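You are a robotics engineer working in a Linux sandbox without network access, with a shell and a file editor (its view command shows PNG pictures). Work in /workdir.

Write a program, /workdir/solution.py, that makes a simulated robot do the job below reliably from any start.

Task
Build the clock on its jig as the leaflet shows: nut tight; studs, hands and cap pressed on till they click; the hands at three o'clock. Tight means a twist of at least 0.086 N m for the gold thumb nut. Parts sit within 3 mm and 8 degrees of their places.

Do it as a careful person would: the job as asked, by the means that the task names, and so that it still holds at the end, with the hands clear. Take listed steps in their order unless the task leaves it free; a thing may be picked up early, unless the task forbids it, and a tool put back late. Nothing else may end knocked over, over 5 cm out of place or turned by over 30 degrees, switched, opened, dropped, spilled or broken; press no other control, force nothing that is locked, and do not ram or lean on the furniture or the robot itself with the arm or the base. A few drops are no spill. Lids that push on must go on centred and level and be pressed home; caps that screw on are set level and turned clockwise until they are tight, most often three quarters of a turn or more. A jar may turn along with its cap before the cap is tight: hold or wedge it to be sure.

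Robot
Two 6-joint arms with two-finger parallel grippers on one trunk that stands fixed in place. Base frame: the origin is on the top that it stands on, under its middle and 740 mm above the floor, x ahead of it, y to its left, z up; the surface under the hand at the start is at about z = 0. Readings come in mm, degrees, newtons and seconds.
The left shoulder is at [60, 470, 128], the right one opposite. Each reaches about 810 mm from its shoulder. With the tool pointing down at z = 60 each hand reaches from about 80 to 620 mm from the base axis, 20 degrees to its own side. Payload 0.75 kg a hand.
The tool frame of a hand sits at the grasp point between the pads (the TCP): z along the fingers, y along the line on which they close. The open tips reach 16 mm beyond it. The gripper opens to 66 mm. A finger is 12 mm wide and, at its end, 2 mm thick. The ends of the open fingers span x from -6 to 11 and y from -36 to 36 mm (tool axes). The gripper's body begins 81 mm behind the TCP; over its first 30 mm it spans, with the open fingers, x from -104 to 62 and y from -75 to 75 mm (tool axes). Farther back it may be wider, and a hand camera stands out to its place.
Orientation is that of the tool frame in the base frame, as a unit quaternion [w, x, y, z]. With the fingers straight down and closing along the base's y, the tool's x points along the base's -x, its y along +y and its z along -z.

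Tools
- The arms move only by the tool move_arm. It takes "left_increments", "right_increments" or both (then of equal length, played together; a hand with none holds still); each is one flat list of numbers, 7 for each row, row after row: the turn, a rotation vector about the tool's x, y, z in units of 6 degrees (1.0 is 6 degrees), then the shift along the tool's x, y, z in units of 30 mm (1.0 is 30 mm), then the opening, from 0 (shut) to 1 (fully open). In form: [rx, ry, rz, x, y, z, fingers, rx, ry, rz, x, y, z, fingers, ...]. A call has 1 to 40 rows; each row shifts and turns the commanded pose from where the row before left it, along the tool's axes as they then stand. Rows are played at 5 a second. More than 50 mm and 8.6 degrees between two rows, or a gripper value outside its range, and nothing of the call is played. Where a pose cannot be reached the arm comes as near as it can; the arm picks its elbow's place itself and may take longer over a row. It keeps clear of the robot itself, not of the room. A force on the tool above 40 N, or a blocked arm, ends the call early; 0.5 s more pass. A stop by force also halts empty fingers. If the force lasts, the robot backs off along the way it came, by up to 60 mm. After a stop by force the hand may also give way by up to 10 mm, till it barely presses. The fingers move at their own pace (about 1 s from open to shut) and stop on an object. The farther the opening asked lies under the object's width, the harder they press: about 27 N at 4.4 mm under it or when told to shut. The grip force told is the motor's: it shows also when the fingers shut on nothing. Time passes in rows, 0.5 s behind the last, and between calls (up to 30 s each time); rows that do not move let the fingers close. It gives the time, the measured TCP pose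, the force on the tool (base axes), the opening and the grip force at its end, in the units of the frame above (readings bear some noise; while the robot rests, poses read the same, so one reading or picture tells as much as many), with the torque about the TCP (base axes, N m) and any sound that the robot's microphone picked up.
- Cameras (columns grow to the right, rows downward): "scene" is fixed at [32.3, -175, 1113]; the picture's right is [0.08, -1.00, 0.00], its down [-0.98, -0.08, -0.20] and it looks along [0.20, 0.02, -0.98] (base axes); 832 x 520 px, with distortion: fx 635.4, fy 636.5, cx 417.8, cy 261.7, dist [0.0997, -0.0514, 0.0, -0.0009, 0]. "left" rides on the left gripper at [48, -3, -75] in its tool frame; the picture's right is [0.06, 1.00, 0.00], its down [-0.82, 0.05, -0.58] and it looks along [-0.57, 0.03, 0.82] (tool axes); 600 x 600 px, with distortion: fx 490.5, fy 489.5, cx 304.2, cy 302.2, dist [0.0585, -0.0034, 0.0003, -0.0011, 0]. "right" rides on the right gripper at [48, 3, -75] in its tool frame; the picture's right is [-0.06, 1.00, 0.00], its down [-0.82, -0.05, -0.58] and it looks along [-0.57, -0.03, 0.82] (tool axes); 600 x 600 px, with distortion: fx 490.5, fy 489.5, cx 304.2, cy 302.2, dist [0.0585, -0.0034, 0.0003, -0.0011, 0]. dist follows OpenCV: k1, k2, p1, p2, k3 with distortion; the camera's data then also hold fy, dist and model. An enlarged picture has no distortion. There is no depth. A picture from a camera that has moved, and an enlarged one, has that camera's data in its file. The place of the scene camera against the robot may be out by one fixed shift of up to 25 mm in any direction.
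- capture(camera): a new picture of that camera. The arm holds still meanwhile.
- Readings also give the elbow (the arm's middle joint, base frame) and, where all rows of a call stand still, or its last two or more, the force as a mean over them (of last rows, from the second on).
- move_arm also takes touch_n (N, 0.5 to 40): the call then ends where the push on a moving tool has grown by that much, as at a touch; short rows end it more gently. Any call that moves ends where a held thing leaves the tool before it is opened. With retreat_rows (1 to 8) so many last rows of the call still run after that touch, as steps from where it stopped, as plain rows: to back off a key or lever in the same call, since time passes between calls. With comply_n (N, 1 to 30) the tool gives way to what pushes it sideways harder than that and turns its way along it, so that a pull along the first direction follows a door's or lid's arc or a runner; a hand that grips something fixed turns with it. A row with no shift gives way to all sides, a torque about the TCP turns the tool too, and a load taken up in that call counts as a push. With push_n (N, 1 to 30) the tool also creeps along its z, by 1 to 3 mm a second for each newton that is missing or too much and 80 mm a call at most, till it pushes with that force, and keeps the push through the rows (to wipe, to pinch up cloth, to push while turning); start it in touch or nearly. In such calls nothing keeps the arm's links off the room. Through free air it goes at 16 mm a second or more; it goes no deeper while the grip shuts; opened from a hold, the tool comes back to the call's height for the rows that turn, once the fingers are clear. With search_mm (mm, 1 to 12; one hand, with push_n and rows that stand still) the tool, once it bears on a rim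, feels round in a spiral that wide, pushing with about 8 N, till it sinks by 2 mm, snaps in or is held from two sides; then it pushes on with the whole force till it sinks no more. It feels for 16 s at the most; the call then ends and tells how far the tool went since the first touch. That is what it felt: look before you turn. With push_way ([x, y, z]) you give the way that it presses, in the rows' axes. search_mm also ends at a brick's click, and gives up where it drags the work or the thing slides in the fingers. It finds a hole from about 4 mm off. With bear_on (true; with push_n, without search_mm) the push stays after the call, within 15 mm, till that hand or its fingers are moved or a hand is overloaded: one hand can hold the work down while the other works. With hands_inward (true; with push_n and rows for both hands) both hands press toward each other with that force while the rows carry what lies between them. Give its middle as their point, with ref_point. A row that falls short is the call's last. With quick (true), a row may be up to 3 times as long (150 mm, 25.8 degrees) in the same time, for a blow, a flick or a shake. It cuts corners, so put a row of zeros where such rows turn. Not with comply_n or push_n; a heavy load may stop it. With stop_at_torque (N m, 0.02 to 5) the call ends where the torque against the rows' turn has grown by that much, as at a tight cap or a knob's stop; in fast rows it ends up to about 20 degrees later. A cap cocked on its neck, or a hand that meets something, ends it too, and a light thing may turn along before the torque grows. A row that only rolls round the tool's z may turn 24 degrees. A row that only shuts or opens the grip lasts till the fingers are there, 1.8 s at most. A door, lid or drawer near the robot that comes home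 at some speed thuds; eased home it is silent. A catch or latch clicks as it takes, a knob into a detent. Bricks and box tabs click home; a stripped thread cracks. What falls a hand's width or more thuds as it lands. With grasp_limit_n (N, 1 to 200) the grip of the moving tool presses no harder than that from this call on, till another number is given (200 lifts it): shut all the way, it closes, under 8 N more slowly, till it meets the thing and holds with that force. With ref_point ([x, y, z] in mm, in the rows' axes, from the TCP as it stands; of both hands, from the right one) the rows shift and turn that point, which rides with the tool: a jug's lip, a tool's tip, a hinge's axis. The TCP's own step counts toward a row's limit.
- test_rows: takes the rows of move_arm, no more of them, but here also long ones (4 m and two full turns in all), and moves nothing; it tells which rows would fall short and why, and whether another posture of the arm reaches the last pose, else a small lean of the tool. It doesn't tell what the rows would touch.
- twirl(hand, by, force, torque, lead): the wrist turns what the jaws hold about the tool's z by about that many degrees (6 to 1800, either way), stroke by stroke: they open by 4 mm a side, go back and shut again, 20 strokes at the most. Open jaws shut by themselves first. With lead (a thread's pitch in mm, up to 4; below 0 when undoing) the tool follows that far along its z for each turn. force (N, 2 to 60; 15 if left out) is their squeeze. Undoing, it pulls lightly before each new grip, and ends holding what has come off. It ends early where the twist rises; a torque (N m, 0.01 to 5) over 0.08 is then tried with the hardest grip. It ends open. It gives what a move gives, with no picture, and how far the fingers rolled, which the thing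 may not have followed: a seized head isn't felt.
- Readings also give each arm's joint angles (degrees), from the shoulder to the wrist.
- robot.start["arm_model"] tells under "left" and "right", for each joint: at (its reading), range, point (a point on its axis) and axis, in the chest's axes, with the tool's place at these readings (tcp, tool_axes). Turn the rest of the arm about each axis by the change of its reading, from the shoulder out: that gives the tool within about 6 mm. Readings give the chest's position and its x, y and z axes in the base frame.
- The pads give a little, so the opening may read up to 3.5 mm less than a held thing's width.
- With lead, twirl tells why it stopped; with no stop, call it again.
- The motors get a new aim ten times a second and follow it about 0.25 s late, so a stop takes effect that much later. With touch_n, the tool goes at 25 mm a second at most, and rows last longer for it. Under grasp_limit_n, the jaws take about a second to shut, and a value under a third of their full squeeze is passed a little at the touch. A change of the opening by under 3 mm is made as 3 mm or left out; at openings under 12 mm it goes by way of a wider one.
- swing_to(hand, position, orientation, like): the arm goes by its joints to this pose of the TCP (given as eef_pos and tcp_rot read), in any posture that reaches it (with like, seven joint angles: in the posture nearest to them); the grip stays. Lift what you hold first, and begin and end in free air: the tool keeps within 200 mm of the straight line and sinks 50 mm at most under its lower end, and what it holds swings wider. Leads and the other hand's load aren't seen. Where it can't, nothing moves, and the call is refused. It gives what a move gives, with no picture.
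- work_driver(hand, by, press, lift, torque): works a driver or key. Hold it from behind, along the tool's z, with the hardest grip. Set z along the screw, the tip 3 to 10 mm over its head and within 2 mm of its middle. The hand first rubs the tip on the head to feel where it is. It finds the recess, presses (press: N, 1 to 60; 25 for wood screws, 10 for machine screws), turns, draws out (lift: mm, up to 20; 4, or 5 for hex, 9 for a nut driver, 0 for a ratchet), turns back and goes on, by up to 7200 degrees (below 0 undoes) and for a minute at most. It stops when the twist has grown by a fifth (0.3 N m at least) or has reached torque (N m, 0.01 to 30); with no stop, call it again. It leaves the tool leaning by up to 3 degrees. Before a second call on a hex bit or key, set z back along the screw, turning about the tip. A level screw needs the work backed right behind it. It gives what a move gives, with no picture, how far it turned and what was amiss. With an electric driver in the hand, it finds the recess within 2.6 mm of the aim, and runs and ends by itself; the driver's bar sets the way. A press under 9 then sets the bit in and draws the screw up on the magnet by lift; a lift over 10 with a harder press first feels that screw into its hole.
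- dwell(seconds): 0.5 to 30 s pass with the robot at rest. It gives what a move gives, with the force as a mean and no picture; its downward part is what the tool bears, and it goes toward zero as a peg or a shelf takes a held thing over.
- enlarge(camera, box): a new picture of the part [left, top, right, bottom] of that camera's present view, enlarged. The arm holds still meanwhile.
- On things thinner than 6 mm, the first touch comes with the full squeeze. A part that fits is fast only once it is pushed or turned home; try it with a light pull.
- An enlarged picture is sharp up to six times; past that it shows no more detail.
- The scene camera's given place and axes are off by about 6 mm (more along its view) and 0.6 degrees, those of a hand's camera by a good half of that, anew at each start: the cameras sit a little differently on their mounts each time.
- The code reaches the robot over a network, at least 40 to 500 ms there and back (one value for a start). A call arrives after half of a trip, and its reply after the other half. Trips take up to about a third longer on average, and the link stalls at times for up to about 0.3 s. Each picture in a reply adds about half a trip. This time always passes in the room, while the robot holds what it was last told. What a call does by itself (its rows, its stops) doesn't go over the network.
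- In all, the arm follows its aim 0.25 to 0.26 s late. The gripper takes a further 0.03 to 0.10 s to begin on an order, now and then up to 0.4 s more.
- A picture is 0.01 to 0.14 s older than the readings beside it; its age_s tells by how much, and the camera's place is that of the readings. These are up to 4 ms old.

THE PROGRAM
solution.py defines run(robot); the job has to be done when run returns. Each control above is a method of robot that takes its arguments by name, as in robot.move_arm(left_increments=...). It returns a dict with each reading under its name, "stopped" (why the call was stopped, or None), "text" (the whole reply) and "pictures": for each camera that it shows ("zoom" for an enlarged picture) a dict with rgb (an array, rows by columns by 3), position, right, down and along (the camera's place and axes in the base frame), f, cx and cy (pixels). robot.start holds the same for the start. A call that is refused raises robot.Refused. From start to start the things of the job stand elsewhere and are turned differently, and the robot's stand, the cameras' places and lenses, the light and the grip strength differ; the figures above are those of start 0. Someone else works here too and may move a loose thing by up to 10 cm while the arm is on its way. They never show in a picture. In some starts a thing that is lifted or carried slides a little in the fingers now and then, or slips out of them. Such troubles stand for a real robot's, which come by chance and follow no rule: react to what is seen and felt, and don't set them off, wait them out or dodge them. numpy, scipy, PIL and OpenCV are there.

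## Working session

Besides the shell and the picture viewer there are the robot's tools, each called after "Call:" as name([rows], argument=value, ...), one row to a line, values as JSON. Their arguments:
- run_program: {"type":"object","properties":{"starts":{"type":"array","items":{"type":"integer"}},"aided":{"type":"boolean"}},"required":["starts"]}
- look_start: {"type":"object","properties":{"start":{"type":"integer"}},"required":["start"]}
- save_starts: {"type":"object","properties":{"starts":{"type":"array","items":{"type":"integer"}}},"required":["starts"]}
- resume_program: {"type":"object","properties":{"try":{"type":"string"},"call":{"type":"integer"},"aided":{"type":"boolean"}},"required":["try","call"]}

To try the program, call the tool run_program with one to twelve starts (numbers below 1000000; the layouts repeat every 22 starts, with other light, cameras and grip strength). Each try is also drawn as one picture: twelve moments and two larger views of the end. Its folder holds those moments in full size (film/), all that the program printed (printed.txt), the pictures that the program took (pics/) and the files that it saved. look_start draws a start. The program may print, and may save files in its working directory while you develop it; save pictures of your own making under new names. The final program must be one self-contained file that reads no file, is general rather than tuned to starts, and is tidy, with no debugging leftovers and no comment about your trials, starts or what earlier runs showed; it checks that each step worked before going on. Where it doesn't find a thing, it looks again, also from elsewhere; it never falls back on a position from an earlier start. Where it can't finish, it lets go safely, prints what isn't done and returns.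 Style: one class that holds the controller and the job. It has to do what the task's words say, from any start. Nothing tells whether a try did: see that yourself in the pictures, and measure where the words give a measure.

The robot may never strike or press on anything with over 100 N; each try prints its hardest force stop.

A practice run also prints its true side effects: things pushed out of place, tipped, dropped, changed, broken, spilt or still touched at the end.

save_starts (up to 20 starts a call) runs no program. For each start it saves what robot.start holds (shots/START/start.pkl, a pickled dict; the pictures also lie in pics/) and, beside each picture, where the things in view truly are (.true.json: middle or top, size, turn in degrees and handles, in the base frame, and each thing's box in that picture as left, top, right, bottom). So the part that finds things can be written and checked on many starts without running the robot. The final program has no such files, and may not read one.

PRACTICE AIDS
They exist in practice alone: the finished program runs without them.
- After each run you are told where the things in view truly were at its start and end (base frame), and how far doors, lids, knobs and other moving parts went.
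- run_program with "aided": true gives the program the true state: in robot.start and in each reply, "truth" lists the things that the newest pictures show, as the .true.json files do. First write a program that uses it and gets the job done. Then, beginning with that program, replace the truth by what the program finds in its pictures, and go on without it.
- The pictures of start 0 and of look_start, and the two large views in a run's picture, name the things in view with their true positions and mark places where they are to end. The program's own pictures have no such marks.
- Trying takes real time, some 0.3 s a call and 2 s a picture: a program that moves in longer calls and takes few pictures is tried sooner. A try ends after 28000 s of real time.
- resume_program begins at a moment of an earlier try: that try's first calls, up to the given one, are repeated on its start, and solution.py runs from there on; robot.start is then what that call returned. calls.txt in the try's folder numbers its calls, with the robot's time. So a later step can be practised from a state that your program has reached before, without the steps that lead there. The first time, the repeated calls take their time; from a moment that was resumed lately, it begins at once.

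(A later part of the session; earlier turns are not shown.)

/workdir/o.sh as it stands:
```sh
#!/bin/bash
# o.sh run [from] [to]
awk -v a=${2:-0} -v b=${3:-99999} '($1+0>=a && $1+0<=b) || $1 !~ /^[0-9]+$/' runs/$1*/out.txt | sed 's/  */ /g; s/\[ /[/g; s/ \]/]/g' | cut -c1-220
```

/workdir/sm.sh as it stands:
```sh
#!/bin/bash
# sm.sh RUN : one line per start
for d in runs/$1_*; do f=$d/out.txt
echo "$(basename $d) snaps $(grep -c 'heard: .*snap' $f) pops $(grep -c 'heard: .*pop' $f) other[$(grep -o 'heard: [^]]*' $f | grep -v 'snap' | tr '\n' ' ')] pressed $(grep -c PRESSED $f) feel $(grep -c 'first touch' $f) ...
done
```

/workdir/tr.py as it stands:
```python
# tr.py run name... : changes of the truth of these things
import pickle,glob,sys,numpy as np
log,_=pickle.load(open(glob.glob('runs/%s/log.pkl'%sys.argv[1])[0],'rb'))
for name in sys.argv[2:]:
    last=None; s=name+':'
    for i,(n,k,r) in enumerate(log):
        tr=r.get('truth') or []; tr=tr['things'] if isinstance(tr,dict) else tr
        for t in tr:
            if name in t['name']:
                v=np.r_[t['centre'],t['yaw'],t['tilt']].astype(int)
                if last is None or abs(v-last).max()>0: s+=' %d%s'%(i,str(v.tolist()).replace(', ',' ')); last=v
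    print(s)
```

Call:
run_program(starts=[44,45,46,47,48,51,52,53,54,55,57,64], aided=true)

```text
start 44: the program ran to its end; ended at 997 s after 731 calls; force stops 0; side effects: none; picture: runs/038_start44/film.png
truly, at the start (base frame, mm): clock movement middle [436.0, 119.0, 30.0], turned -3.0 degrees; poured dial middle [261.0, -19.0, 43.0], turned -41.0 degrees; rubber washer middle [340.0, -316.0, 22.0], turned 98.0 degrees; steel washer middle [347.0, -369.0, 21.0], turned 98.0 degrees; gold thumb nut middle [354.0, -421.0, 16.0], turned 98.0 degrees; gold stud middle [261.0, -472.0, 14.0], turned 98.0 degrees; gold stud middle [300.0, -418.0, 14.0], turned 98.0 degrees; gold stud middle [203.0, -383.0, 14.0], turned 98.0 degrees; gold stud middle [209.0, -430.0, 14.0], turned 98.0 degrees; pearl stud middle [196.0, -335.0, 14.0], turned 98.0 degrees; pearl stud middle [248.0, -376.0, 14.0], turned 98.0 degrees; pearl stud middle [216.0, -478.0, 14.0], turned 98.0 degrees; pearl stud middle [288.0, -323.0, 14.0], turned 98.0 degrees; pearl stud middle [255.0, -424.0, 14.0], turned 98.0 degrees; pearl stud middle [307.0, -465.0, 14.0], turned 98.0 degrees; pearl stud middle [294.0, -370.0, 14.0], turned 98.0 degrees
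truly, at the end (base frame, mm): clock movement middle [311.0, -185.0, 57.0], turned -90.0 degrees; poured dial middle [297.0, -186.0, 49.0], turned -90.0 degrees; steel washer middle [297.0, -186.0, 53.0], turned 119.0 degrees; gold thumb nut middle [298.0, -185.0, 59.0], turned 92.0 degrees; gold stud middle [298.0, -253.0, 55.0], turned 122.0 degrees; gold stud middle [364.0, -185.0, 55.0], turned 180.0 degrees; gold stud middle [230.0, -186.0, 55.0], turned 145.0 degrees; gold stud middle [297.0, -119.0, 55.0], turned 83.0 degrees; pearl stud middle [330.0, -127.0, 55.0], turned 37.0 degrees; pearl stud middle [239.0, -153.0, 55.0], turned 128.0 degrees; pearl stud middle [355.0, -152.0, 55.0], turned -112.0 degrees; pearl stud middle [356.0, -219.0, 55.0], turned 151.0 degrees; pearl stud middle [263.0, -128.0, 55.0], turned 82.0 degrees; pearl stud middle [264.0, -244.0, 55.0], turned 124.0 degrees; pearl stud middle [331.0, -244.0, 55.0], turned 126.0 degrees; pearl stud middle [240.0, -220.0, 55.0], turned 126.0 degrees

start 45: the program ran to its end; ended at 984 s after 710 calls; force stops 0; side effects: none; picture: runs/038_start45/film.png
truly, at the start (base frame, mm): clock movement middle [426.0, 31.0, 30.0], turned -1.0 degrees; poured dial middle [265.0, 35.0, 43.0], turned -68.0 degrees; rubber washer middle [353.0, -338.0, 22.0], turned 93.0 degrees; steel washer middle [356.0, -392.0, 21.0], turned 93.0 degrees; gold thumb nut middle [358.0, -444.0, 16.0], turned 93.0 degrees; gold stud middle [261.0, -486.0, 14.0], turned 93.0 degrees; gold stud middle [305.0, -436.0, 14.0], turned 93.0 degrees; gold stud middle [211.0, -392.0, 14.0], turned 93.0 degrees; gold stud middle [213.0, -440.0, 14.0], turned 93.0 degrees; pearl stud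 middle [209.0, -344.0, 14.0], turned 93.0 degrees; pearl stud middle [257.0, -390.0, 14.0], turned 93.0 degrees; pearl stud middle [215.0, -488.0, 14.0], turned 93.0 degrees; pearl stud middle [300.0, -340.0, 14.0], turned 93.0 degrees; pearl stud middle [259.0, -438.0, 14.0], turned 93.0 degrees; pearl stud middle [307.0, -484.0, 14.0], turned 93.0 degrees; pearl stud middle [303.0, -388.0, 14.0], turned 93.0 degrees
truly, at the end (base frame, mm): clock movement middle [361.0, -185.0, 57.0], turned -90.0 degrees; poured dial middle [348.0, -185.0, 49.0], turned -90.0 degrees; steel washer middle [348.0, -185.0, 53.0], turned 120.0 degrees; gold thumb nut middle [348.0, -185.0, 59.0], turned 90.0 degrees; gold stud middle [348.0, -252.0, 55.0], turned 128.0 degrees; gold stud middle [415.0, -185.0, 55.0], turned 170.0 degrees; gold stud middle [281.0, -186.0, 55.0], turned 125.0 degrees; gold stud middle [347.0, -118.0, 55.0], turned 54.0 degrees; pearl stud middle [381.0, -127.0, 55.0], turned 17.0 degrees; pearl stud middle [290.0, -152.0, 55.0], turned 125.0 degrees; pearl stud middle [406.0, -151.0, 55.0], turned -145.0 degrees; pearl stud middle [406.0, -218.0, 55.0], turned 145.0 degrees; pearl stud middle [314.0, -127.0, 55.0], turned 89.0 degrees; pearl stud middle [315.0, -243.0, 55.0], turned 128.0 degrees; pearl stud middle [382.0, -243.0, 55.0], turned 125.0 degrees; pearl stud middle [290.0, -219.0, 55.0], turned 121.0 degrees

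start 46: the program ran to its end; ended at 1093 s after 702 calls; force stops 0; side effects: none; picture: runs/038_start46/film.png
truly, at the start (base frame, mm): clock movement middle [524.0, 109.0, 30.0], turned -15.0 degrees; poured dial middle [208.0, -68.0, 43.0], turned -65.0 degrees; rubber washer middle [341.0, -339.0, 22.0], turned 96.0 degrees; steel washer middle [347.0, -393.0, 21.0], turned 96.0 degrees; gold thumb nut middle [353.0, -445.0, 16.0], turned 96.0 degrees; gold stud middle [259.0, -493.0, 14.0], turned 96.0 degrees; gold stud middle [299.0, -440.0, 14.0], turned 96.0 degrees; gold stud middle [203.0, -403.0, 14.0], turned 96.0 degrees; gold stud middle [208.0, -451.0, 14.0], turned 96.0 degrees; pearl stud middle [197.0, -355.0, 14.0], turned 96.0 degrees; pearl stud middle [248.0, -398.0, 14.0], turned 96.0 degrees; pearl stud middle [213.0, -498.0, 14.0], turned 96.0 degrees; pearl stud middle [289.0, -345.0, 14.0], turned 96.0 degrees; pearl stud middle [254.0, -446.0, 14.0], turned 96.0 degrees; pearl stud middle [305.0, -488.0, 14.0], turned 96.0 degrees; pearl stud middle [294.0, -393.0, 14.0], turned 96.0 degrees
truly, at the end (base frame, mm): clock movement middle [361.0, -185.0, 57.0], turned -90.0 degrees; poured dial middle [348.0, -185.0, 49.0], turned -90.0 degrees; rubber washer middle [348.0, -185.0, 44.0], turned 119.0 degrees; steel washer middle [349.0, -184.0, 53.0], turned 115.0 degrees; gold thumb nut middle [348.0, -185.0, 59.0], turned 91.0 degrees; gold stud middle [348.0, -252.0, 55.0], turned 120.0 degrees; gold stud middle [415.0, -185.0, 55.0], turned 174.0 degrees; gold stud middle [281.0, -184.0, 55.0], turned 128.0 degrees; gold stud middle [348.0, -118.0, 55.0], turned 68.0 degrees; pearl stud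 middle [382.0, -127.0, 55.0], turned 25.0 degrees; pearl stud middle [290.0, -151.0, 55.0], turned 125.0 degrees; pearl stud middle [406.0, -151.0, 55.0], turned -143.0 degrees; pearl stud middle [406.0, -218.0, 55.0], turned 145.0 degrees; pearl stud middle [315.0, -126.0, 55.0], turned 96.0 degrees; pearl stud middle [314.0, -243.0, 55.0], turned 132.0 degrees; pearl stud middle [381.0, -243.0, 55.0], turned 129.0 degrees
nut: it is not where it was

start 47: the program ran to its end; ended at 1109 s after 666 calls; force stops 0; side effects: tray leaflet was pushed out of place; picture: runs/038_start47/film.png
truly, at the start (base frame, mm): clock movement middle [423.0, 90.0, 30.0], turned -31.0 degrees; poured dial middle [201.0, -24.0, 43.0], turned -85.0 degrees; rubber washer middle [335.0, -353.0, 22.0], turned 95.0 degrees; steel washer middle [340.0, -407.0, 21.0], turned 95.0 degrees; gold thumb nut middle [344.0, -458.0, 16.0], turned 95.0 degrees; gold stud middle [249.0, -505.0, 14.0], turned 95.0 degrees; gold stud middle [291.0, -453.0, 14.0], turned 95.0 degrees; gold stud middle [195.0, -414.0, 14.0], turned 95.0 degrees; gold stud middle [199.0, -462.0, 14.0], turned 95.0 degrees; pearl stud middle [190.0, -366.0, 14.0], turned 95.0 degrees; pearl stud middle [240.0, -410.0, 14.0], turned 95.0 degrees; pearl stud middle [203.0, -509.0, 14.0], turned 95.0 degrees; pearl stud middle [282.0, -358.0, 14.0], turned 95.0 degrees; pearl stud middle [245.0, -457.0, 14.0], turned 95.0 degrees; pearl stud middle [295.0, -501.0, 14.0], turned 95.0 degrees; pearl stud middle [286.0, -406.0, 14.0], turned 95.0 degrees
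truly, at the end (base frame, mm): clock movement middle [311.0, -185.0, 57.0], turned -90.0 degrees; poured dial middle [297.0, -185.0, 49.0], turned -90.0 degrees; rubber washer middle [298.0, -186.0, 44.0], turned 124.0 degrees; steel washer middle [297.0, -185.0, 53.0], turned 117.0 degrees; gold thumb nut middle [298.0, -185.0, 59.0], turned 84.0 degrees; gold stud middle [297.0, -252.0, 55.0], turned 111.0 degrees; gold stud middle [364.0, -185.0, 55.0], turned -176.0 degrees; gold stud middle [230.0, -185.0, 55.0], turned 128.0 degrees; gold stud middle [297.0, -118.0, 55.0], turned 71.0 degrees; pearl stud middle [330.0, -127.0, 55.0], turned 50.0 degrees; pearl stud middle [239.0, -152.0, 55.0], turned 84.0 degrees; pearl stud middle [355.0, -152.0, 55.0], turned -150.0 degrees; pearl stud middle [355.0, -219.0, 55.0], turned 148.0 degrees; pearl stud middle [263.0, -127.0, 55.0], turned 67.0 degrees; pearl stud middle [264.0, -243.0, 55.0], turned 110.0 degrees; pearl stud middle [331.0, -243.0, 55.0], turned 125.0 degrees
nut: it is not where it was

start 48: the program ran to its end; ended at 971 s after 700 calls; force stops 0; side effects: none; picture: runs/038_start48/film.png
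truly, at the start (base frame, mm): clock movement middle [499.0, 105.0, 30.0], turned 22.0 degrees; poured dial middle [288.0, -10.0, 43.0], turned -46.0 degrees; rubber washer middle [358.0, -366.0, 22.0], turned 83.0 degrees; steel washer middle [351.0, -420.0, 21.0], turned 83.0 degrees; gold thumb nut middle [345.0, -471.0, 16.0], turned 83.0 degrees; gold stud middle [242.0, -497.0, 14.0], turned 83.0 degrees; gold stud middle [294.0, -455.0, 14.0], turned 83.0 degrees; gold stud middle [208.0, -396.0, 14.0], turned 83.0 degrees; gold stud middle [202.0, -443.0, 14.0], turned 83.0 degrees; pearl stud middle [214.0, -348.0, 14.0], turned 83.0 degrees; pearl stud middle [254.0, -401.0, 14.0], turned 83.0 degrees; pearl stud middle [196.0, -491.0, 14.0], turned 83.0 degrees; pearl stud middle [305.0, -359.0, 14.0], turned 83.0 degrees; pearl stud middle [248.0, -449.0, 14.0], turned 83.0 degrees; pearl stud middle [288.0, -502.0, 14.0], turned 83.0 degrees; pearl stud middle [299.0, -407.0, 14.0], turned 83.0 degrees
truly, at the end (base frame, mm): clock movement middle [360.0, -186.0, 57.0], turned -90.0 degrees; poured dial middle [347.0, -186.0, 49.0], turned -89.0 degrees; steel washer middle [347.0, -186.0, 53.0], turned 121.0 degrees; gold thumb nut middle [347.0, -186.0, 59.0], turned 73.0 degrees; gold stud middle [348.0, -253.0, 55.0], turned 114.0 degrees; gold stud middle [414.0, -185.0, 55.0], turned 172.0 degrees; gold stud middle [280.0, -187.0, 55.0], turned 84.0 degrees; gold stud middle [346.0, -119.0, 55.0], turned 36.0 degrees; pearl stud middle [380.0, -128.0, 55.0], turned 8.0 degrees; pearl stud middle [289.0, -153.0, 55.0], turned 111.0 degrees; pearl stud middle [405.0, -152.0, 55.0], turned -136.0 degrees; pearl stud middle [405.0, -219.0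, 55.0], turned 132.0 degrees; pearl stud middle [313.0, -128.0, 55.0], turned 63.0 degrees; pearl stud middle [314.0, -244.0, 55.0], turned 98.0 degrees; pearl stud middle [381.0, -244.0, 55.0], turned 115.0 degrees; pearl stud middle [289.0, -220.0, 55.0], turned 115.0 degrees
nut: it is not where it was
cap: it is not where it was

start 51: the program ran to its end; ended at 940 s after 694 calls; force stops 0; side effects: none; picture: runs/038_start51/film.png
truly, at the start (base frame, mm): clock movement middle [448.0, 36.0, 30.0], turned -2.0 degrees; poured dial middle [280.0, 27.0, 43.0], turned -81.0 degrees; rubber washer middle [341.0, -327.0, 22.0], turned 91.0 degrees; steel washer middle [342.0, -381.0, 21.0], turned 91.0 degrees; gold thumb nut middle [344.0, -433.0, 16.0], turned 91.0 degrees; gold stud middle [246.0, -474.0, 14.0], turned 91.0 degrees; gold stud middle [290.0, -424.0, 14.0], turned 91.0 degrees; gold stud middle [197.0, -379.0, 14.0], turned 91.0 degrees; gold stud middle [198.0, -427.0, 14.0], turned 91.0 degrees; pearl stud middle [196.0, -331.0, 14.0], turned 91.0 degrees; pearl stud middle [243.0, -378.0, 14.0], turned 91.0 degrees; pearl stud middle [200.0, -475.0, 14.0], turned 91.0 degrees; pearl stud middle [288.0, -328.0, 14.0], turned 91.0 degrees; pearl stud middle [244.0, -426.0, 14.0], turned 91.0 degrees; pearl stud middle [292.0, -472.0, 14.0], turned 91.0 degrees; pearl stud middle [289.0, -376.0, 14.0], turned 91.0 degrees
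truly, at the end (base frame, mm): clock movement middle [361.0, -185.0, 57.0], turned -90.0 degrees; poured dial middle [347.0, -186.0, 49.0], turned -89.0 degrees; steel washer middle [347.0, -186.0, 53.0], turned 118.0 degrees; gold thumb nut middle [348.0, -185.0, 59.0], turned 83.0 degrees; gold stud middle [348.0, -253.0, 55.0], turned -178.0 degrees; gold stud middle [414.0, -185.0, 55.0], turned 173.0 degrees; gold stud middle [280.0, -187.0, 55.0], turned 116.0 degrees; gold stud middle [346.0, -119.0, 55.0], turned 61.0 degrees; pearl stud middle [380.0, -127.0, 55.0], turned 31.0 degrees; pearl stud middle [289.0, -153.0, 55.0], turned 120.0 degrees; pearl stud middle [405.0, -152.0, 55.0], turned -138.0 degrees; pearl stud middle [406.0, -219.0, 55.0], turned 144.0 degrees; pearl stud middle [313.0, -128.0, 55.0], turned 63.0 degrees; pearl stud middle [314.0, -244.0, 55.0], turned 116.0 degrees; pearl stud middle [381.0, -244.0, 55.0], turned 125.0 degrees; pearl stud middle [289.0, -220.0, 55.0], turned 119.0 degrees

start 52: the program ran to its end; ended at 943 s after 682 calls; force stops 0; side effects: none; picture: runs/038_start52/film.png
truly, at the start (base frame, mm): clock movement middle [407.0, 14.0, 30.0], turned -19.0 degrees; poured dial middle [190.0, 42.0, 43.0], turned -72.0 degrees; rubber washer middle [351.0, -326.0, 22.0], turned 92.0 degrees; steel washer middle [353.0, -380.0, 21.0], turned 92.0 degrees; gold thumb nut middle [355.0, -432.0, 16.0], turned 92.0 degrees; gold stud middle [257.0, -473.0, 14.0], turned 92.0 degrees; gold stud middle [301.0, -423.0, 14.0], turned 92.0 degrees; gold stud middle [208.0, -379.0, 14.0], turned 92.0 degrees; gold stud middle [209.0, -427.0, 14.0], turned 92.0 degrees; pearl stud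 middle [206.0, -331.0, 14.0], turned 92.0 degrees; pearl stud middle [254.0, -377.0, 14.0], turned 92.0 degrees; pearl stud middle [211.0, -475.0, 14.0], turned 92.0 degrees; pearl stud middle [298.0, -327.0, 14.0], turned 92.0 degrees; pearl stud middle [255.0, -425.0, 14.0], turned 92.0 degrees; pearl stud middle [303.0, -471.0, 14.0], turned 92.0 degrees; pearl stud middle [300.0, -375.0, 14.0], turned 92.0 degrees
truly, at the end (base frame, mm): clock movement middle [311.0, -185.0, 57.0], turned -90.0 degrees; poured dial middle [298.0, -185.0, 49.0], turned -90.0 degrees; steel washer middle [298.0, -185.0, 53.0], turned 116.0 degrees; gold thumb nut middle [298.0, -185.0, 59.0], turned 84.0 degrees; gold stud middle [297.0, -252.0, 55.0], turned 116.0 degrees; gold stud middle [365.0, -185.0, 55.0], turned 173.0 degrees; gold stud middle [231.0, -185.0, 55.0], turned 123.0 degrees; gold stud middle [298.0, -118.0, 55.0], turned 49.0 degrees; pearl stud middle [331.0, -127.0, 55.0], turned 16.0 degrees; pearl stud middle [240.0, -151.0, 55.0], turned 124.0 degrees; pearl stud middle [356.0, -152.0, 55.0], turned -142.0 degrees; pearl stud middle [356.0, -219.0, 55.0], turned 144.0 degrees; pearl stud middle [264.0, -127.0, 55.0], turned 88.0 degrees; pearl stud middle [264.0, -243.0, 55.0], turned 116.0 degrees; pearl stud middle [331.0, -243.0, 55.0], turned 124.0 degrees; pearl stud middle [239.0, -218.0, 55.0], turned 120.0 degrees

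start 53: the program ran to its end; ended at 1099 s after 695 calls; force stops 0; side effects: none; picture: runs/038_start53/film.png
truly, at the start (base frame, mm): clock movement middle [446.0, 33.0, 30.0], turned 21.0 degrees; poured dial middle [214.0, -21.0, 43.0], turned -59.0 degrees; rubber washer middle [410.0, -365.0, 22.0], turned 76.0 degrees; steel washer middle [397.0, -417.0, 21.0], turned 76.0 degrees; gold thumb nut middle [384.0, -468.0, 16.0], turned 76.0 degrees; gold stud middle [279.0, -480.0, 14.0], turned 76.0 degrees; gold stud middle [335.0, -445.0, 14.0], turned 76.0 degrees; gold stud middle [258.0, -376.0, 14.0], turned 76.0 degrees; gold stud middle [246.0, -422.0, 14.0], turned 76.0 degrees; pearl stud middle [269.0, -329.0, 14.0], turned 76.0 degrees; pearl stud middle [302.0, -387.0, 14.0], turned 76.0 degrees; pearl stud middle [234.0, -469.0, 14.0], turned 76.0 degrees; pearl stud middle [359.0, -352.0, 14.0], turned 76.0 degrees; pearl stud middle [290.0, -434.0, 14.0], turned 76.0 degrees; pearl stud middle [323.0, -491.0, 14.0], turned 76.0 degrees; pearl stud middle [347.0, -398.0, 14.0], turned 76.0 degrees
truly, at the end (base frame, mm): clock movement middle [361.0, -185.0, 57.0], turned -90.0 degrees; poured dial middle [347.0, -186.0, 49.0], turned -90.0 degrees; steel washer middle [347.0, -186.0, 53.0], turned 105.0 degrees; gold thumb nut middle [348.0, -185.0, 59.0], turned 72.0 degrees; gold stud middle [348.0, -253.0, 55.0], turned 111.0 degrees; gold stud middle [414.0, -186.0, 55.0], turned 164.0 degrees; gold stud middle [280.0, -186.0, 55.0], turned 108.0 degrees; gold stud middle [347.0, -119.0, 55.0], turned 5.0 degrees; pearl stud middle [380.0, -128.0, 55.0], turned 16.0 degrees; pearl stud middle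 [289.0, -153.0, 55.0], turned 104.0 degrees; pearl stud middle [405.0, -152.0, 55.0], turned -133.0 degrees; pearl stud middle [405.0, -219.0, 55.0], turned 125.0 degrees; pearl stud middle [313.0, -128.0, 55.0], turned 72.0 degrees; pearl stud middle [314.0, -244.0, 55.0], turned 107.0 degrees; pearl stud middle [381.0, -244.0, 55.0], turned 108.0 degrees; pearl stud middle [289.0, -220.0, 55.0], turned 108.0 degrees
cap: it is not where it was

start 54: the program ran to its end; ended at 1160 s after 710 calls; force stops 0; side effects: none; picture: runs/038_start54/film.png
truly, at the start (base frame, mm): clock movement middle [408.0, 87.0, 30.0], turned 7.0 degrees; poured dial middle [241.0, 14.0, 43.0], turned -66.0 degrees; rubber washer middle [335.0, -316.0, 22.0], turned 88.0 degrees; steel washer middle [333.0, -370.0, 21.0], turned 88.0 degrees; gold thumb nut middle [331.0, -422.0, 16.0], turned 88.0 degrees; gold stud middle [231.0, -457.0, 14.0], turned 88.0 degrees; gold stud middle [278.0, -410.0, 14.0], turned 88.0 degrees; gold stud middle [188.0, -359.0, 14.0], turned 88.0 degrees; gold stud middle [186.0, -407.0, 14.0], turned 88.0 degrees; pearl stud middle [190.0, -311.0, 14.0], turned 88.0 degrees; pearl stud middle [234.0, -361.0, 14.0], turned 88.0 degrees; pearl stud middle [185.0, -455.0, 14.0], turned 88.0 degrees; pearl stud middle [282.0, -315.0, 14.0], turned 88.0 degrees; pearl stud middle [232.0, -409.0, 14.0], turned 88.0 degrees; pearl stud middle [277.0, -458.0, 14.0], turned 88.0 degrees; pearl stud middle [280.0, -363.0, 14.0], turned 88.0 degrees
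truly, at the end (base frame, mm): clock movement middle [311.0, -185.0, 57.0], turned -90.0 degrees; poured dial middle [297.0, -186.0, 49.0], turned -90.0 degrees; steel washer middle [297.0, -186.0, 53.0], turned 117.0 degrees; gold thumb nut middle [298.0, -185.0, 59.0], turned 86.0 degrees; gold stud middle [298.0, -253.0, 55.0], turned 116.0 degrees; gold stud middle [364.0, -186.0, 55.0], turned 173.0 degrees; gold stud middle [230.0, -186.0, 55.0], turned 127.0 degrees; gold stud middle [297.0, -119.0, 55.0], turned 58.0 degrees; pearl stud middle [331.0, -128.0, 55.0], turned 27.0 degrees; pearl stud middle [239.0, -153.0, 55.0], turned 120.0 degrees; pearl stud middle [355.0, -152.0, 55.0], turned -149.0 degrees; pearl stud middle [355.0, -219.0, 55.0], turned 155.0 degrees; pearl stud middle [264.0, -128.0, 55.0], turned -64.0 degrees; pearl stud middle [264.0, -244.0, 55.0], turned 116.0 degrees; pearl stud middle [331.0, -244.0, 55.0], turned 120.0 degrees; pearl stud middle [239.0, -220.0, 55.0], turned 128.0 degrees

start 55: the program ran to its end; ended at 650 s after 355 calls; force stops 0; side effects: none; picture: runs/038_start55/film.png
truly, at the start (base frame, mm): clock movement middle [432.0, 56.0, 30.0], turned -33.0 degrees; poured dial middle [198.0, -63.0, 43.0], turned -75.0 degrees; rubber washer middle [339.0, -352.0, 22.0], turned 99.0 degrees; steel washer middle [348.0, -406.0, 21.0], turned 99.0 degrees; gold thumb nut middle [356.0, -457.0, 16.0], turned 99.0 degrees; gold stud middle [265.0, -510.0, 14.0], turned 99.0 degrees; gold stud middle [302.0, -456.0, 14.0], turned 99.0 degrees; gold stud middle [204.0, -423.0, 14.0], turned 99.0 degrees; gold stud middle [212.0, -470.0, 14.0], turned 99.0 degrees; pearl stud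 middle [196.0, -376.0, 14.0], turned 99.0 degrees; pearl stud middle [249.0, -416.0, 14.0], turned 99.0 degrees; pearl stud middle [219.0, -518.0, 14.0], turned 99.0 degrees; pearl stud middle [287.0, -361.0, 14.0], turned 99.0 degrees; pearl stud middle [257.0, -463.0, 14.0], turned 99.0 degrees; pearl stud middle [310.0, -503.0, 14.0], turned 99.0 degrees; pearl stud middle [295.0, -408.0, 14.0], turned 99.0 degrees
truly, at the end (base frame, mm): clock movement middle [353.0, -221.0, 64.0], turned -12.0 degrees; poured dial middle [350.0, -232.0, 54.0], turned -12.0 degrees; steel washer middle [350.0, -233.0, 58.0], turned -158.0 degrees; gold thumb nut middle [350.0, -234.0, 64.0], turned 165.0 degrees; gold stud middle [265.0, -510.0, 14.0], turned 99.0 degrees; gold stud middle [302.0, -456.0, 14.0], turned 99.0 degrees; gold stud middle [204.0, -423.0, 14.0], turned 99.0 degrees; gold stud middle [212.0, -470.0, 14.0], turned 99.0 degrees; pearl stud middle [196.0, -376.0, 14.0], turned 99.0 degrees; pearl stud middle [249.0, -416.0, 14.0], turned 99.0 degrees; pearl stud middle [219.0, -518.0, 14.0], turned 99.0 degrees; pearl stud middle [287.0, -361.0, 14.0], turned 99.0 degrees; pearl stud middle [257.0, -463.0, 14.0], turned 99.0 degrees; pearl stud middle [310.0, -503.0, 14.0], turned 99.0 degrees; pearl stud middle [295.0, -408.0, 14.0], turned 99.0 degrees; pearl stud middle [241.0, -368.0, 14.0], turned 99.0 degrees
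nut: it doesn't get tight
Stopped: the dial was not found. Not done: nut, gold stud, pearl stud, hour hand, minute hand, cap.

start 57: the program ran to its end; ended at 1171 s after 840 calls; force stops 0; side effects: none; picture: runs/038_start57/film.png
truly, at the start (base frame, mm): clock movement middle [495.0, 90.0, 30.0], turned -10.0 degrees; poured dial middle [202.0, -60.0, 43.0], turned -36.0 degrees; rubber washer middle [420.0, -335.0, 22.0], turned 89.0 degrees; steel washer middle [418.0, -389.0, 21.0], turned 89.0 degrees; gold thumb nut middle [417.0, -441.0, 16.0], turned 89.0 degrees; gold stud middle [317.0, -477.0, 14.0], turned 89.0 degrees; gold stud middle [364.0, -430.0, 14.0], turned 89.0 degrees; gold stud middle [274.0, -380.0, 14.0], turned 89.0 degrees; gold stud middle [272.0, -428.0, 14.0], turned 89.0 degrees; pearl stud middle [275.0, -332.0, 14.0], turned 89.0 degrees; pearl stud middle [320.0, -381.0, 14.0], turned 89.0 degrees; pearl stud middle [271.0, -476.0, 14.0], turned 89.0 degrees; pearl stud middle [367.0, -334.0, 14.0], turned 89.0 degrees; pearl stud middle [318.0, -429.0, 14.0], turned 89.0 degrees; pearl stud middle [363.0, -478.0, 14.0], turned 89.0 degrees; pearl stud middle [366.0, -382.0, 14.0], turned 89.0 degrees
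truly, at the end (base frame, mm): clock movement middle [361.0, -184.0, 57.0], turned -90.0 degrees; poured dial middle [348.0, -184.0, 49.0], turned -90.0 degrees; steel washer middle [349.0, -184.0, 53.0], turned 112.0 degrees; gold thumb nut middle [348.0, -184.0, 59.0], turned 88.0 degrees; gold stud middle [348.0, -251.0, 55.0], turned 113.0 degrees; gold stud middle [415.0, -184.0, 55.0], turned 165.0 degrees; gold stud middle [281.0, -184.0, 55.0], turned 121.0 degrees; gold stud middle [349.0, -117.0, 55.0], turned 50.0 degrees; pearl stud middle [382.0, -126.0, 55.0], turned 25.0 degrees; pearl stud middle [290.0, -150.0, 55.0], turned 117.0 degrees; pearl stud middle [406.0, -151.0, 55.0], turned -158.0 degrees; pearl stud middle [406.0, -218.0, 55.0], turned 137.0 degrees; pearl stud middle [315.0, -126.0, 55.0], turned 89.0 degrees; pearl stud middle [315.0, -242.0, 55.0], turned 113.0 degrees; pearl stud middle [382.0, -242.0, 55.0], turned 117.0 degrees; pearl stud middle [290.0, -217.0, 55.0], turned 116.0 degrees
cap: it did not stay in its place
cap: the fingers missed it
cap: the fingers missed it
cap: it is not where it was
cap: it doesn't go on
Mishap('it slipped out of the fingers') ['attempt', 'attempt', 'take_stock', 'park', 'travel', 'play', 'check_grip']

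start 64: the program ran to its end; ended at 987 s after 698 calls; force stops 0; side effects: none; picture: runs/038_start64/film.png
truly, at the start (base frame, mm): clock movement middle [419.0, 93.0, 30.0], turned 19.0 degrees; poured dial middle [228.0, 53.0, 43.0], turned -91.0 degrees; rubber washer middle [320.0, -357.0, 22.0], turned 99.0 degrees; steel washer middle [329.0, -410.0, 21.0], turned 99.0 degrees; gold thumb nut middle [337.0, -461.0, 16.0], turned 99.0 degrees; gold stud middle [245.0, -515.0, 14.0], turned 99.0 degrees; gold stud middle [283.0, -460.0, 14.0], turned 99.0 degrees; gold stud middle [185.0, -427.0, 14.0], turned 99.0 degrees; gold stud middle [192.0, -474.0, 14.0], turned 99.0 degrees; pearl stud middle [177.0, -380.0, 14.0], turned 99.0 degrees; pearl stud middle [230.0, -420.0, 14.0], turned 99.0 degrees; pearl stud middle [200.0, -522.0, 14.0], turned 99.0 degrees; pearl stud middle [268.0, -365.0, 14.0], turned 99.0 degrees; pearl stud middle [238.0, -467.0, 14.0], turned 99.0 degrees; pearl stud middle [291.0, -507.0, 14.0], turned 99.0 degrees; pearl stud middle [276.0, -412.0, 14.0], turned 99.0 degrees
truly, at the end (base frame, mm): clock movement middle [311.0, -185.0, 57.0], turned -90.0 degrees; poured dial middle [297.0, -185.0, 49.0], turned -89.0 degrees; rubber washer middle [298.0, -185.0, 44.0], turned 124.0 degrees; steel washer middle [298.0, -185.0, 53.0], turned 118.0 degrees; gold thumb nut middle [298.0, -185.0, 59.0], turned 98.0 degrees; gold stud middle [298.0, -252.0, 55.0], turned 99.0 degrees; gold stud middle [364.0, -185.0, 55.0], turned -172.0 degrees; gold stud middle [230.0, -186.0, 55.0], turned 128.0 degrees; gold stud middle [297.0, -118.0, 55.0], turned 79.0 degrees; pearl stud middle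 [330.0, -127.0, 55.0], turned 38.0 degrees; pearl stud middle [239.0, -153.0, 55.0], turned 128.0 degrees; pearl stud middle [355.0, -151.0, 55.0], turned -155.0 degrees; pearl stud middle [356.0, -218.0, 55.0], turned 152.0 degrees; pearl stud middle [263.0, -128.0, 55.0], turned 95.0 degrees; pearl stud middle [264.0, -244.0, 55.0], turned 114.0 degrees; pearl stud middle [331.0, -243.0, 55.0], turned 131.0 degrees
```

```bash
cd /workdir; ./sm.sh 038 | cut -c1-80
```

```text
038_start44 snaps 15 pops 0 other[] pressed 5 feel 0 slid 2 wider 0 mis 0 | h m0
038_start45 snaps 15 pops 0 other[] pressed 2 feel 0 slid 0 wider 0 mis 0 | h m0
038_start46 snaps 15 pops 0 other[] pressed 2 feel 0 slid 1 wider 0 mis 1 | h [0
038_start47 snaps 15 pops 0 other[] pressed 2 feel 0 slid 0 wider 0 mis 1 | h [0
038_start48 snaps 15 pops 0 other[] pressed 2 feel 0 slid 1 wider 0 mis 2 | h m0
038_start51 snaps 15 pops 0 other[] pressed 3 feel 0 slid 0 wider 0 mis 0 | h m0
038_start52 snaps 15 pops 0 other[] pressed 2 feel 0 slid 1 wider 0 mis 0 | h m0
038_start53 snaps 15 pops 0 other[] pressed 2 feel 0 slid 0 wider 0 mis 1 | h m0
038_start54 snaps 15 pops 0 other[] pressed 4 feel 0 slid 0 wider 0 mis 0 | h [0
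038_start55 snaps 0 pops 0 other[] pressed 0 feel 0 slid 0 wider 0 mis 1 | 
038_start57 snaps 14 pops 0 other[] pressed 2 feel 0 slid 3 wider 0 mis 5 | h m0
038_start64 snaps 15 pops 0 other[] pressed 2 feel 0 slid 0 wider 0 mis 0 | h m0
```

```bash
cd /workdir && ./o.sh 038_start55 | grep -E "nut [0-9]|LEFT nut|tighten|see right dial|fingers" | awk '$1>175' | cut -c1-140 | awk '/nut [0-9]/{printf "%s:%s/%s/%s ", $3,$5,$7,$9; next} /roll\/tighten/{next} /see right/{print "\n" $1,$5,$6,$8; next} /fingers 0/{printf "w%s f%s | ",$5,$6}' | head -20; echo; python3 tr.py 038_start55 "thumb nut" dial | head -30
```

```text
184 True m0.89 s0.7
w22.4 f24.1 | 40:0.013/-0.002/0.00 80:-0.008/-0.017/0.00 120:0.030/0.030/0.00 160:0.056/-0.031/0.00 171:0.013/0.001/0.00 
198 True m0.91 s1.9
w22.4 f24.3 | 211:0.005/0.001/0.00 251:0.017/0.050/0.00 291:0.006/0.005/0.00 331:0.021/0.076/0.00 371:0.015/-0.021/0.00 411:0.034/0.028/0.00 451:-0.008/-0.001/0.00 491:0.045/0.009/0.00 501:0.020/0.066/0.00 
213 True m0.92 s1.0
w22.4 f23.6 | 541:0.034/0.080/0.00 581:-0.003/-0.014/0.00 621:0.036/0.061/0.00 661:0.004/0.055/0.00 701:-0.009/0.001/0.00 741:-0.001/-0.010/0.00 781:-0.008/-0.002/0.00 821:0.006/0.009/0.00 831:0.000/0.044/0.00 
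228 True m0.91 s1.1
w22.4 f24.2 | 871:0.022/0.004/0.00 911:-0.031/-0.022/0.00 951:-0.005/0.041/0.00 991:0.031/-0.026/0.00 1031:-0.000/-0.002/0.00 1071:0.000/0.060/0.00 1111:0.033/0.055/0.00 1151:0.029/0.039/0.00 1161:0.010/0.021/0.00 
244 True m0.92 s1.4
w22.4 f24.0 | 1201:-0.037/-0.031/0.00 1241:0.008/0.079/0.00 1281:-0.009/0.091/0.00 1321:-0.025/0.010/0.00 1361:-0.025/0.038/0.00 1401:0.011/0.028/0.00 1441:-0.010/-0.027/0.00 1481:-0.004/-0.001/0.00 1491:-0.007/0.012/0.00 
258 True m0.92 s1.2
w22.7 f23.7 | 1531:0.015/-0.022/0.00 1571:0.005/-0.013/0.00 1611:0.028/0.047/0.00 1651:-0.023/-0.016/0.00 1691:-0.008/-0.010/0.00 1731:-0.063/-0.036/0.00 1771:0.008/0.050/0.00 1811:0.008/-0.000/0.00 1821:-0.017/0.002/0.00 
272 True m0.93 s0.7
w22.7 f23.7 | 1861:-0.016/-0.022/0.00 1901:-0.044/-0.001/0.00 1941:0.000/0.100/0.00 1981:-0.026/-0.015/0.00 2021:-0.033/0.017/0.00 2061:-0.029/-0.031/0.00 2101:-0.024/-0.023/0.00 2141:0.011/0.050/0.00 2151:0.003/0.043/0.00 
286 True m0.91 s0.6
w22.7 f24.4 | 2191:0.116/0.189/0.03 2201:0.175/0.344/0.17 2211:0.096/0.145/0.17 2221:0.018/0.052/0.09 2261:0.092/0.061/0.04 2271:0.057/0.114/0.01 2281:0.046/0.038/0.00 2321:0.025/0.037/0.00 2361:0.008/0.017/0.00 2401:0.012/0.079/0.00 2441:0.025/0.053/0.00 2481:0.012/0.052/0.00 
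305 False m0.09 s0.9
w0.0 f18.6 | 2521:-0.033/0.023/0.00 2561:-0.015/-0.005/0.00 2601:-0.031/0.016/0.00 2641:0.013/-0.041/0.00 2681:0.020/0.018/0.00 2721:-0.020/0.048/0.00 2761:-0.005/0.060/0.00 2801:-0.017/0.042/0.00 2811:0.010/-0.039/0.00 
321 False m0.16 s5.0

thumb nut: 0[356 -457 16 99 0] 165[357 -459 16 98 0] 166[356 -458 36 98 0] 168[347 -187 109 126 0] 169[347 -187 110 126 0] 170[349 -185 98 126 0] 172[347 -186 95 126 0] 173[348 -185 94 126 0] 174[347 -185 89 126 0] 175[348 -186 85 126 0] 176[348 -185 80 126 0] 177[348 -185 75 126 0] 178[348 -185 70 126 0] 179[348 -184 66 126 0] 180[348 -184 63 126 0] 188[348 -185 63 126 0] 189[348 -185 63 86 0] 190[348 -186 63 46 0] 191[347 -186 63 6 0] 192[348 -185 63 -34 0] 193[348 -185 63 -45 0] 200[348 -186 63 -45 0] 201[348 -185 63 -84 0] 202[348 -185 63 -124 0] 203[348 -184 63 -164 0] 204[348 -185 63 156 0] 205[348 -185 63 116 0] 206[348 -185 62 76 0] 207[348 -185 62 36 0] 208[348 -185 62 -4 0] 209[348 -185 62 -14 0] 215[348 -184 62 -13 0] 216[348 -184 62 -52 0] 217[348 -184 62 -93 0] 218[348 -185 62 -133 0] 219[348 -185 62 -173 0] 220[348 -185 62 147 0] 221[348 -185 62 107 0] 222[348 -185 62 67 0] 223[348 -185 62 27 0] 224[348 -185 62 17 0] 230[348 -184 62 17 0] 231[348 -185 62 -21 0] 232[348 -185 62 -62 0] 233[347 -186 62 -102 1] 234[347 -186 62 -142 1] 235[347 -185 62 178 1] 236[347 -185 62 137 1] 237[348 -185 62 98 1] 238[348 -184 62 57 1] 239[349 -184 62 47 1] 241[348 -185 61 48 0] 246[348 -185 61 8 0] 247[348 -185 61 -32 0] 248[348 -185 61 -72 0] 249[348 -185 61 -112 0] 250[348 -185 61 -152 0] 251[348 -185 61 168 0] 252[348 -185 60 128 0] 253[348 -185 60 88 0] 254[348 -185 60 78 0] 259[348 -185 60 79 0] 260[348 -185 60 39 0] 261[348 -185 60 -1 0] 262[348 -185 60 -41 0] 263[348 -185 60 -81 0] 264[348 -185 60 -121 0] 265[348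 -185 60 -162 0] 266[348 -185 60 159 0] 267[347 -186 60 119 0] 268[347 -185 60 109 0] 270[348 -185 60 109 0] 274[348 -185 60 68 0] 275[348 -185 59 28 0] 276[348 -185 59 -11 0] 277[348 -185 59 -52 0] 278[348 -185 59 -92 0] 279[348 -185 59 -132 0] 280[348 -185 59 -172 0] 281[347 -186 60 149 1] 282[347 -185 60 138 1] 284[348 -185 59 139 0] 290[348 -185 59 101 0] 291[348 -185 59 92 0] 294[347 -186 60 88 1] 295[347 -186 61 88 1] 296[346 -186 63 88 3] 297[343 -190 68 86 7] 298[341 -197 66 90 0] 299[340 -197 66 90 0] 300[337 -198 66 90 0] 301[330 -192 66 89 0] 303[327 -192 66 91 0] 304[346 -228 65 116 4] 306[346 -228 66 116 2] 307[346 -226 66 116 0] 308[347 -231 66 116 0] 309[347 -230 66 116 0] 310[348 -229 66 115 0] 311[347 -229 66 114 0] 312[347 -230 66 114 0] 313[347 -231 65 114 2] 314[347 -232 65 114 4] 315[347 -232 65 114 5] 316[347 -233 65 113 5] 317[347 -232 65 113 3] 318[347 -234 64 113 7] 319[347 -232 65 117 6] 320[355 -239 65 156 4] 322[355 -237 66 156 0] 324[351 -227 68 157 8] 325[351 -230 66 157 2] 326[351 -230 66 157 1] 327[351 -230 66 157 2] 328[351 -231 66 157 1] 329[351 -232 66 158 0] 330[351 -234 65 157 4] 331[351 -233 65 157 3] 332[351 -234 65 156 4] 333[351 -234 65 156 5] 334[350 -231 65 165 4] 336[350 -234 64 165 10]
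dial: 0[198 -63 43 -75 0] 101[200 -62 50 -74 14] 103[200 -64 98 -75 17] 105[200 -65 112 -75 7] 106[349 -185 109 -90 6] 108[349 -184 100 -90 5] 110[349 -185 93 -90 5] 112[349 -182 85 -90 5] 114[349 -185 77 -90 5] 115[349 -185 76 -90 5] 116[349 -186 69 -90 6] 118[349 -185 66 -90 6] 120[349 -185 63 -90 7] 121[349 -185 62 -90 7] 122[349 -185 61 -90 7] 123[349 -185 59 -90 7] 124[349 -185 56 -90 5] 125[348 -185 52 -90 2] 126[348 -185 49 -90 0] 189[348 -185 49 -89 0] 190[347 -185 49 -89 0] 191[348 -185 49 -90 0] 192[348 -185 49 -89 0] 193[348 -185 49 -90 0] 201[348 -184 49 -90 0] 205[347 -185 49 -90 0] 207[348 -184 49 -90 0] 219[348 -185 49 -90 0] 224[347 -185 49 -90 0] 230[348 -185 49 -90 0] 231[347 -186 50 -89 0] 232[348 -186 49 -89 0] 233[347 -186 49 -89 0] 234[347 -186 50 -89 1] 237[347 -185 50 -89 0] 238[348 -185 50 -90 1] 241[348 -185 49 -90 0] 248[348 -186 49 -90 0] 250[348 -185 49 -90 0] 251[348 -185 49 -89 0] 252[348 -186 49 -89 0] 253[348 -185 49 -89 0] 254[349 -185 49 -90 0] 259[348 -185 49 -90 0] 281[347 -185 50 -90 1] 282[348 -185 50 -90 1] 284[348 -185 49 -90 0] 290[348 -184 49 -91 0] 293[348 -185 49 -90 0] 294[348 -185 50 -90 1] 295[347 -186 51 -90 1] 296[347 -186 53 -90 3] 297[344 -189 58 -91 7] 298[341 -197 56 -88 0] 299[340 -197 56 -88 0] 300[337 -197 56 -88 0] 301[330 -192 56 -88 0] 303[327 -192 56 -87 0] 304[346 -227 55 -62 4] 306[346 -227 56 -61 2] 307[346 -226 56 -61 0] 308[347 -230 56 -61 1] 309[347 -230 56 -62 0] 310[347 -229 56 -63 0] 313[347 -230 56 -63 2] 314[347 -231 55 -63 4] 315[347 -231 55 -64 5] 316[347 -232 55 -64 5] 317[347 -231 55 -65 3] 318[347 -233 54 -64 7] 319[347 -231 55 -61 6] 320[355 -238 55 -22 4] 322[355 -237 56 -21 0] 324[351 -228 58 -20 8] 325[351 -230 56 -21 2] 326[351 -230 56 -21 1] 327[351 -230 56 -21 2] 328[350 -231 56 -20 1] 329[350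 -232 56 -20 0] 330[350 -233 55 -20 4] 331[350 -233 55 -21 3] 332[350 -233 55 -21 4] 333[350 -233 55 -21 5] 334[350 -230 55 -12 4] 336[350 -232 54 -12 10]
```

```bash
cd /workdir && ./o.sh 038_start57 | awk '/plan cap/{p=1} p' | head -48 | cut -c1-150; python3 tr.py 038_start47 leaflet
```

```text
655 plan cap [24.8 0. 10.6 42.6]
656 907s travel/take r n13 tips [446.1 -487.9 47.5] err [0.8 -1.6 1.7] 0.4 F [1 0 3] w 66.0
657 see right mat True m0.85 n60 s1.0 [0. -0.3 -1.2 0.1 0. 0.1] [387.8 -406.6 -0.] y-1.4 t0.0
657 part m0.76 [0. -0. 0. 0. 0. -0.]
658 909s take/fit_part r n4 tips [446.4 -485.9 29.1] err [0.6 0.2 1.3] 0.2 F [2 0 4] w 25.8
659 see right mat True m0.80 n46 s0.5 [-0. -0.1 0.1 -0.1 -0. 0.1] [387.8 -406.6 -0.] y-1.4 t0.0
659 part m0.71 [-0. -0. -0. -0. -0. 0.]
660 911s take/fit_part r n4 tips [446.5 -485.7 17.7] err [0.6 0.5 -1.1] 0.2 F [1 1 4] w 25.8
661 912s take/fit_part r n2 tips [446.7 -485.8 12.8] err [0.8 0.4 -1.] 0.2 F [1 0 3] w 25.8
662 913s take/fit_part r n1 tips [445.5 -487.1 12.4] err [-0.4 -0.9 -1.4] 0.2 F [10 -1 -4] w 25.8
663 914s take/fit_part r n1 tips [444.9 -486.7 12.6] err [-0.9 -0.5 -1.2] 0.3 F [1 -1 -6] w 25.8
664 fingers 0 -> 11.2 33.1
664 grip [-0.76 0.01 18.21]
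665 916s take/fit_part r n4 tips [445.1 -486. 35.9] err [-0. 0.3 0.7] 0.2 F [1 0 -7] w 11.2
666 load m1.00 [-0.1 -0.1 -0. -0. 0.3 -0.] m1.00 [-0.1 -0.1 -0. -0. 0.3 -0.] 0 
666 TRUE pearl stud [-64.9 243. 21.3] tilt 0 0 yaw 118
667 920s travel/put r n13 tips [345.5 -186.9 105.] err [-1.3 -1.3 -0.5] 0.5 F [-4 -4 -3] w 11.2
668 load m1.00 [0. -0. -0. 0. 0.3 -0.] m1.00 [0. -0. -0. 0. 0.3 -0.] 0 
668 TRUE gold thumb nut [1.8 1.4 -43.8] tilt 0 1 yaw 57
668 see right dial True m0.98 n229 s0.8 [0.1 0.2 0.3 -0. 0.1 -0.2] [347.7 -184.7 45.8] y-0.3 t0.0
669 921s bring/lower r n3 tips [346.1 -186.6 93.6] err [-0.8 -1.3 -2.8] 0.5 F [2 2 2] w 11.2
670 load m1.00 [0. -0. -0. -0. 0.2 0.] m1.00 [0. -0. -0. -0. 0.2 0.] 0 
670 TRUE gold thumb nut [1.2 1.2 -32.5] tilt 0 1 yaw 57
670 see right dial True m0.98 n210 s1.4 [-0.1 0.9 -0.5 -0. 0.1 -0.1] [347.7 -184.7 45.8] y-0.3 t0.0
671 922s bring/lower r n1 tips [346.2 -185.8 93.3] err [-0.7 -0.6 -0.1] 0.1 F [7 7 0] w 11.2
672 923s bring/lower r n1 tips [346.6 -184.8 92.5] err [-0.4 0.3 1.6] 0.2 F [1 1 4] w 11.2
673 924s bring/<lambda> r n2 tips [347.1 -184.2 90.1] err [0.1 0.9 0.6] 0.2 F [1 2 4] w 11.2
673 off [0.1 0.9 5.7] 0 0
674 925s bring/<lambda> r n2 tips [347.2 -184.4 87.9] err [0.2 0.8 0.8] 0.2 F [3 2 8] w 11.2
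674 off [0.2 0.8 3.5] 0 0
675 926s bring/<lambda> r n2 tips [348.1 -183.8 87.6] err [1. 1.3 2.7] 0.5 F [3 3 13] w 11.2
675 off [1.1 1.4 3.2] 0 0
676 927s bring/<lambda> r n2 tips [348.6 -183.2 87.6] err [1.5 1.8 4.7] 0.9 F [3 4 14] w 11.2
676 off [1.7 2. 3.2] 0 1
677 929s bring/lower r n3 tips [346.5 -185.3 94.6] err [-0.5 -0.1 0.] 0.1 F [1 1 -6] w 11.2
678 load m1.00 [0.1 0.1 -0. 0. 0.4 -0.] m1.00 [0.1 0.1 -0. 0. 0.4 -0.] 0 
678 TRUE gold thumb nut [0.9 -0.2 -33.6] tilt 0 0 yaw 58
678 see right dial True m0.97 n212 s0.6 [-0.1 -0.5 0.2 0.1 0. 0.] [347.7 -184.7 45.8] y-0.3 t0.0
679 930s bring/lower r n2 tips [347.8 -184.5 92.9] err [0.6 0.7 1.4] 0.3 F [3 3 2] w 11.2
680 931s bring/lower r n2 tips [346.9 -184.3 88.3] err [-0.1 0.9 -0.7] 0.2 F [4 3 6] w 11.2
681 932s bring/<lambda> r n2 tips [347.1 -183.7 88.] err [-0. 1.4 2.7] 0.5 F [3 3 14] w 11.2
681 off [0.1 1.5 3.6] 1 0
682 933s bring/<lambda> r n2 tips [347.1 -183. 88.1] err [-0.1 2.1 4.8] 0.7 F [2 4 14] w 11.2
682 off [0. 2.2 3.7] 1 1
683 940s feel/<lambda> r n29 tips [345.3 -185.2 88.3] err [-0.3 1.5 5.4] 0.8 F [1 2 6] w 11.2
683 off [-1.8 -0. 3.9] 1 2
684 940s press/<lambda> r n1 tips [344.9 -185.7 88.] err [2.3 2.2 9.1] 1.7 F [6 5 17] w 11.2
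685 941s press/<lambda> r n1 tips [343.1 -186.9 85.7] err [1.9 2.5 10.9] 1.6 F [-1 -1 16] w 11.2
leaflet:
```

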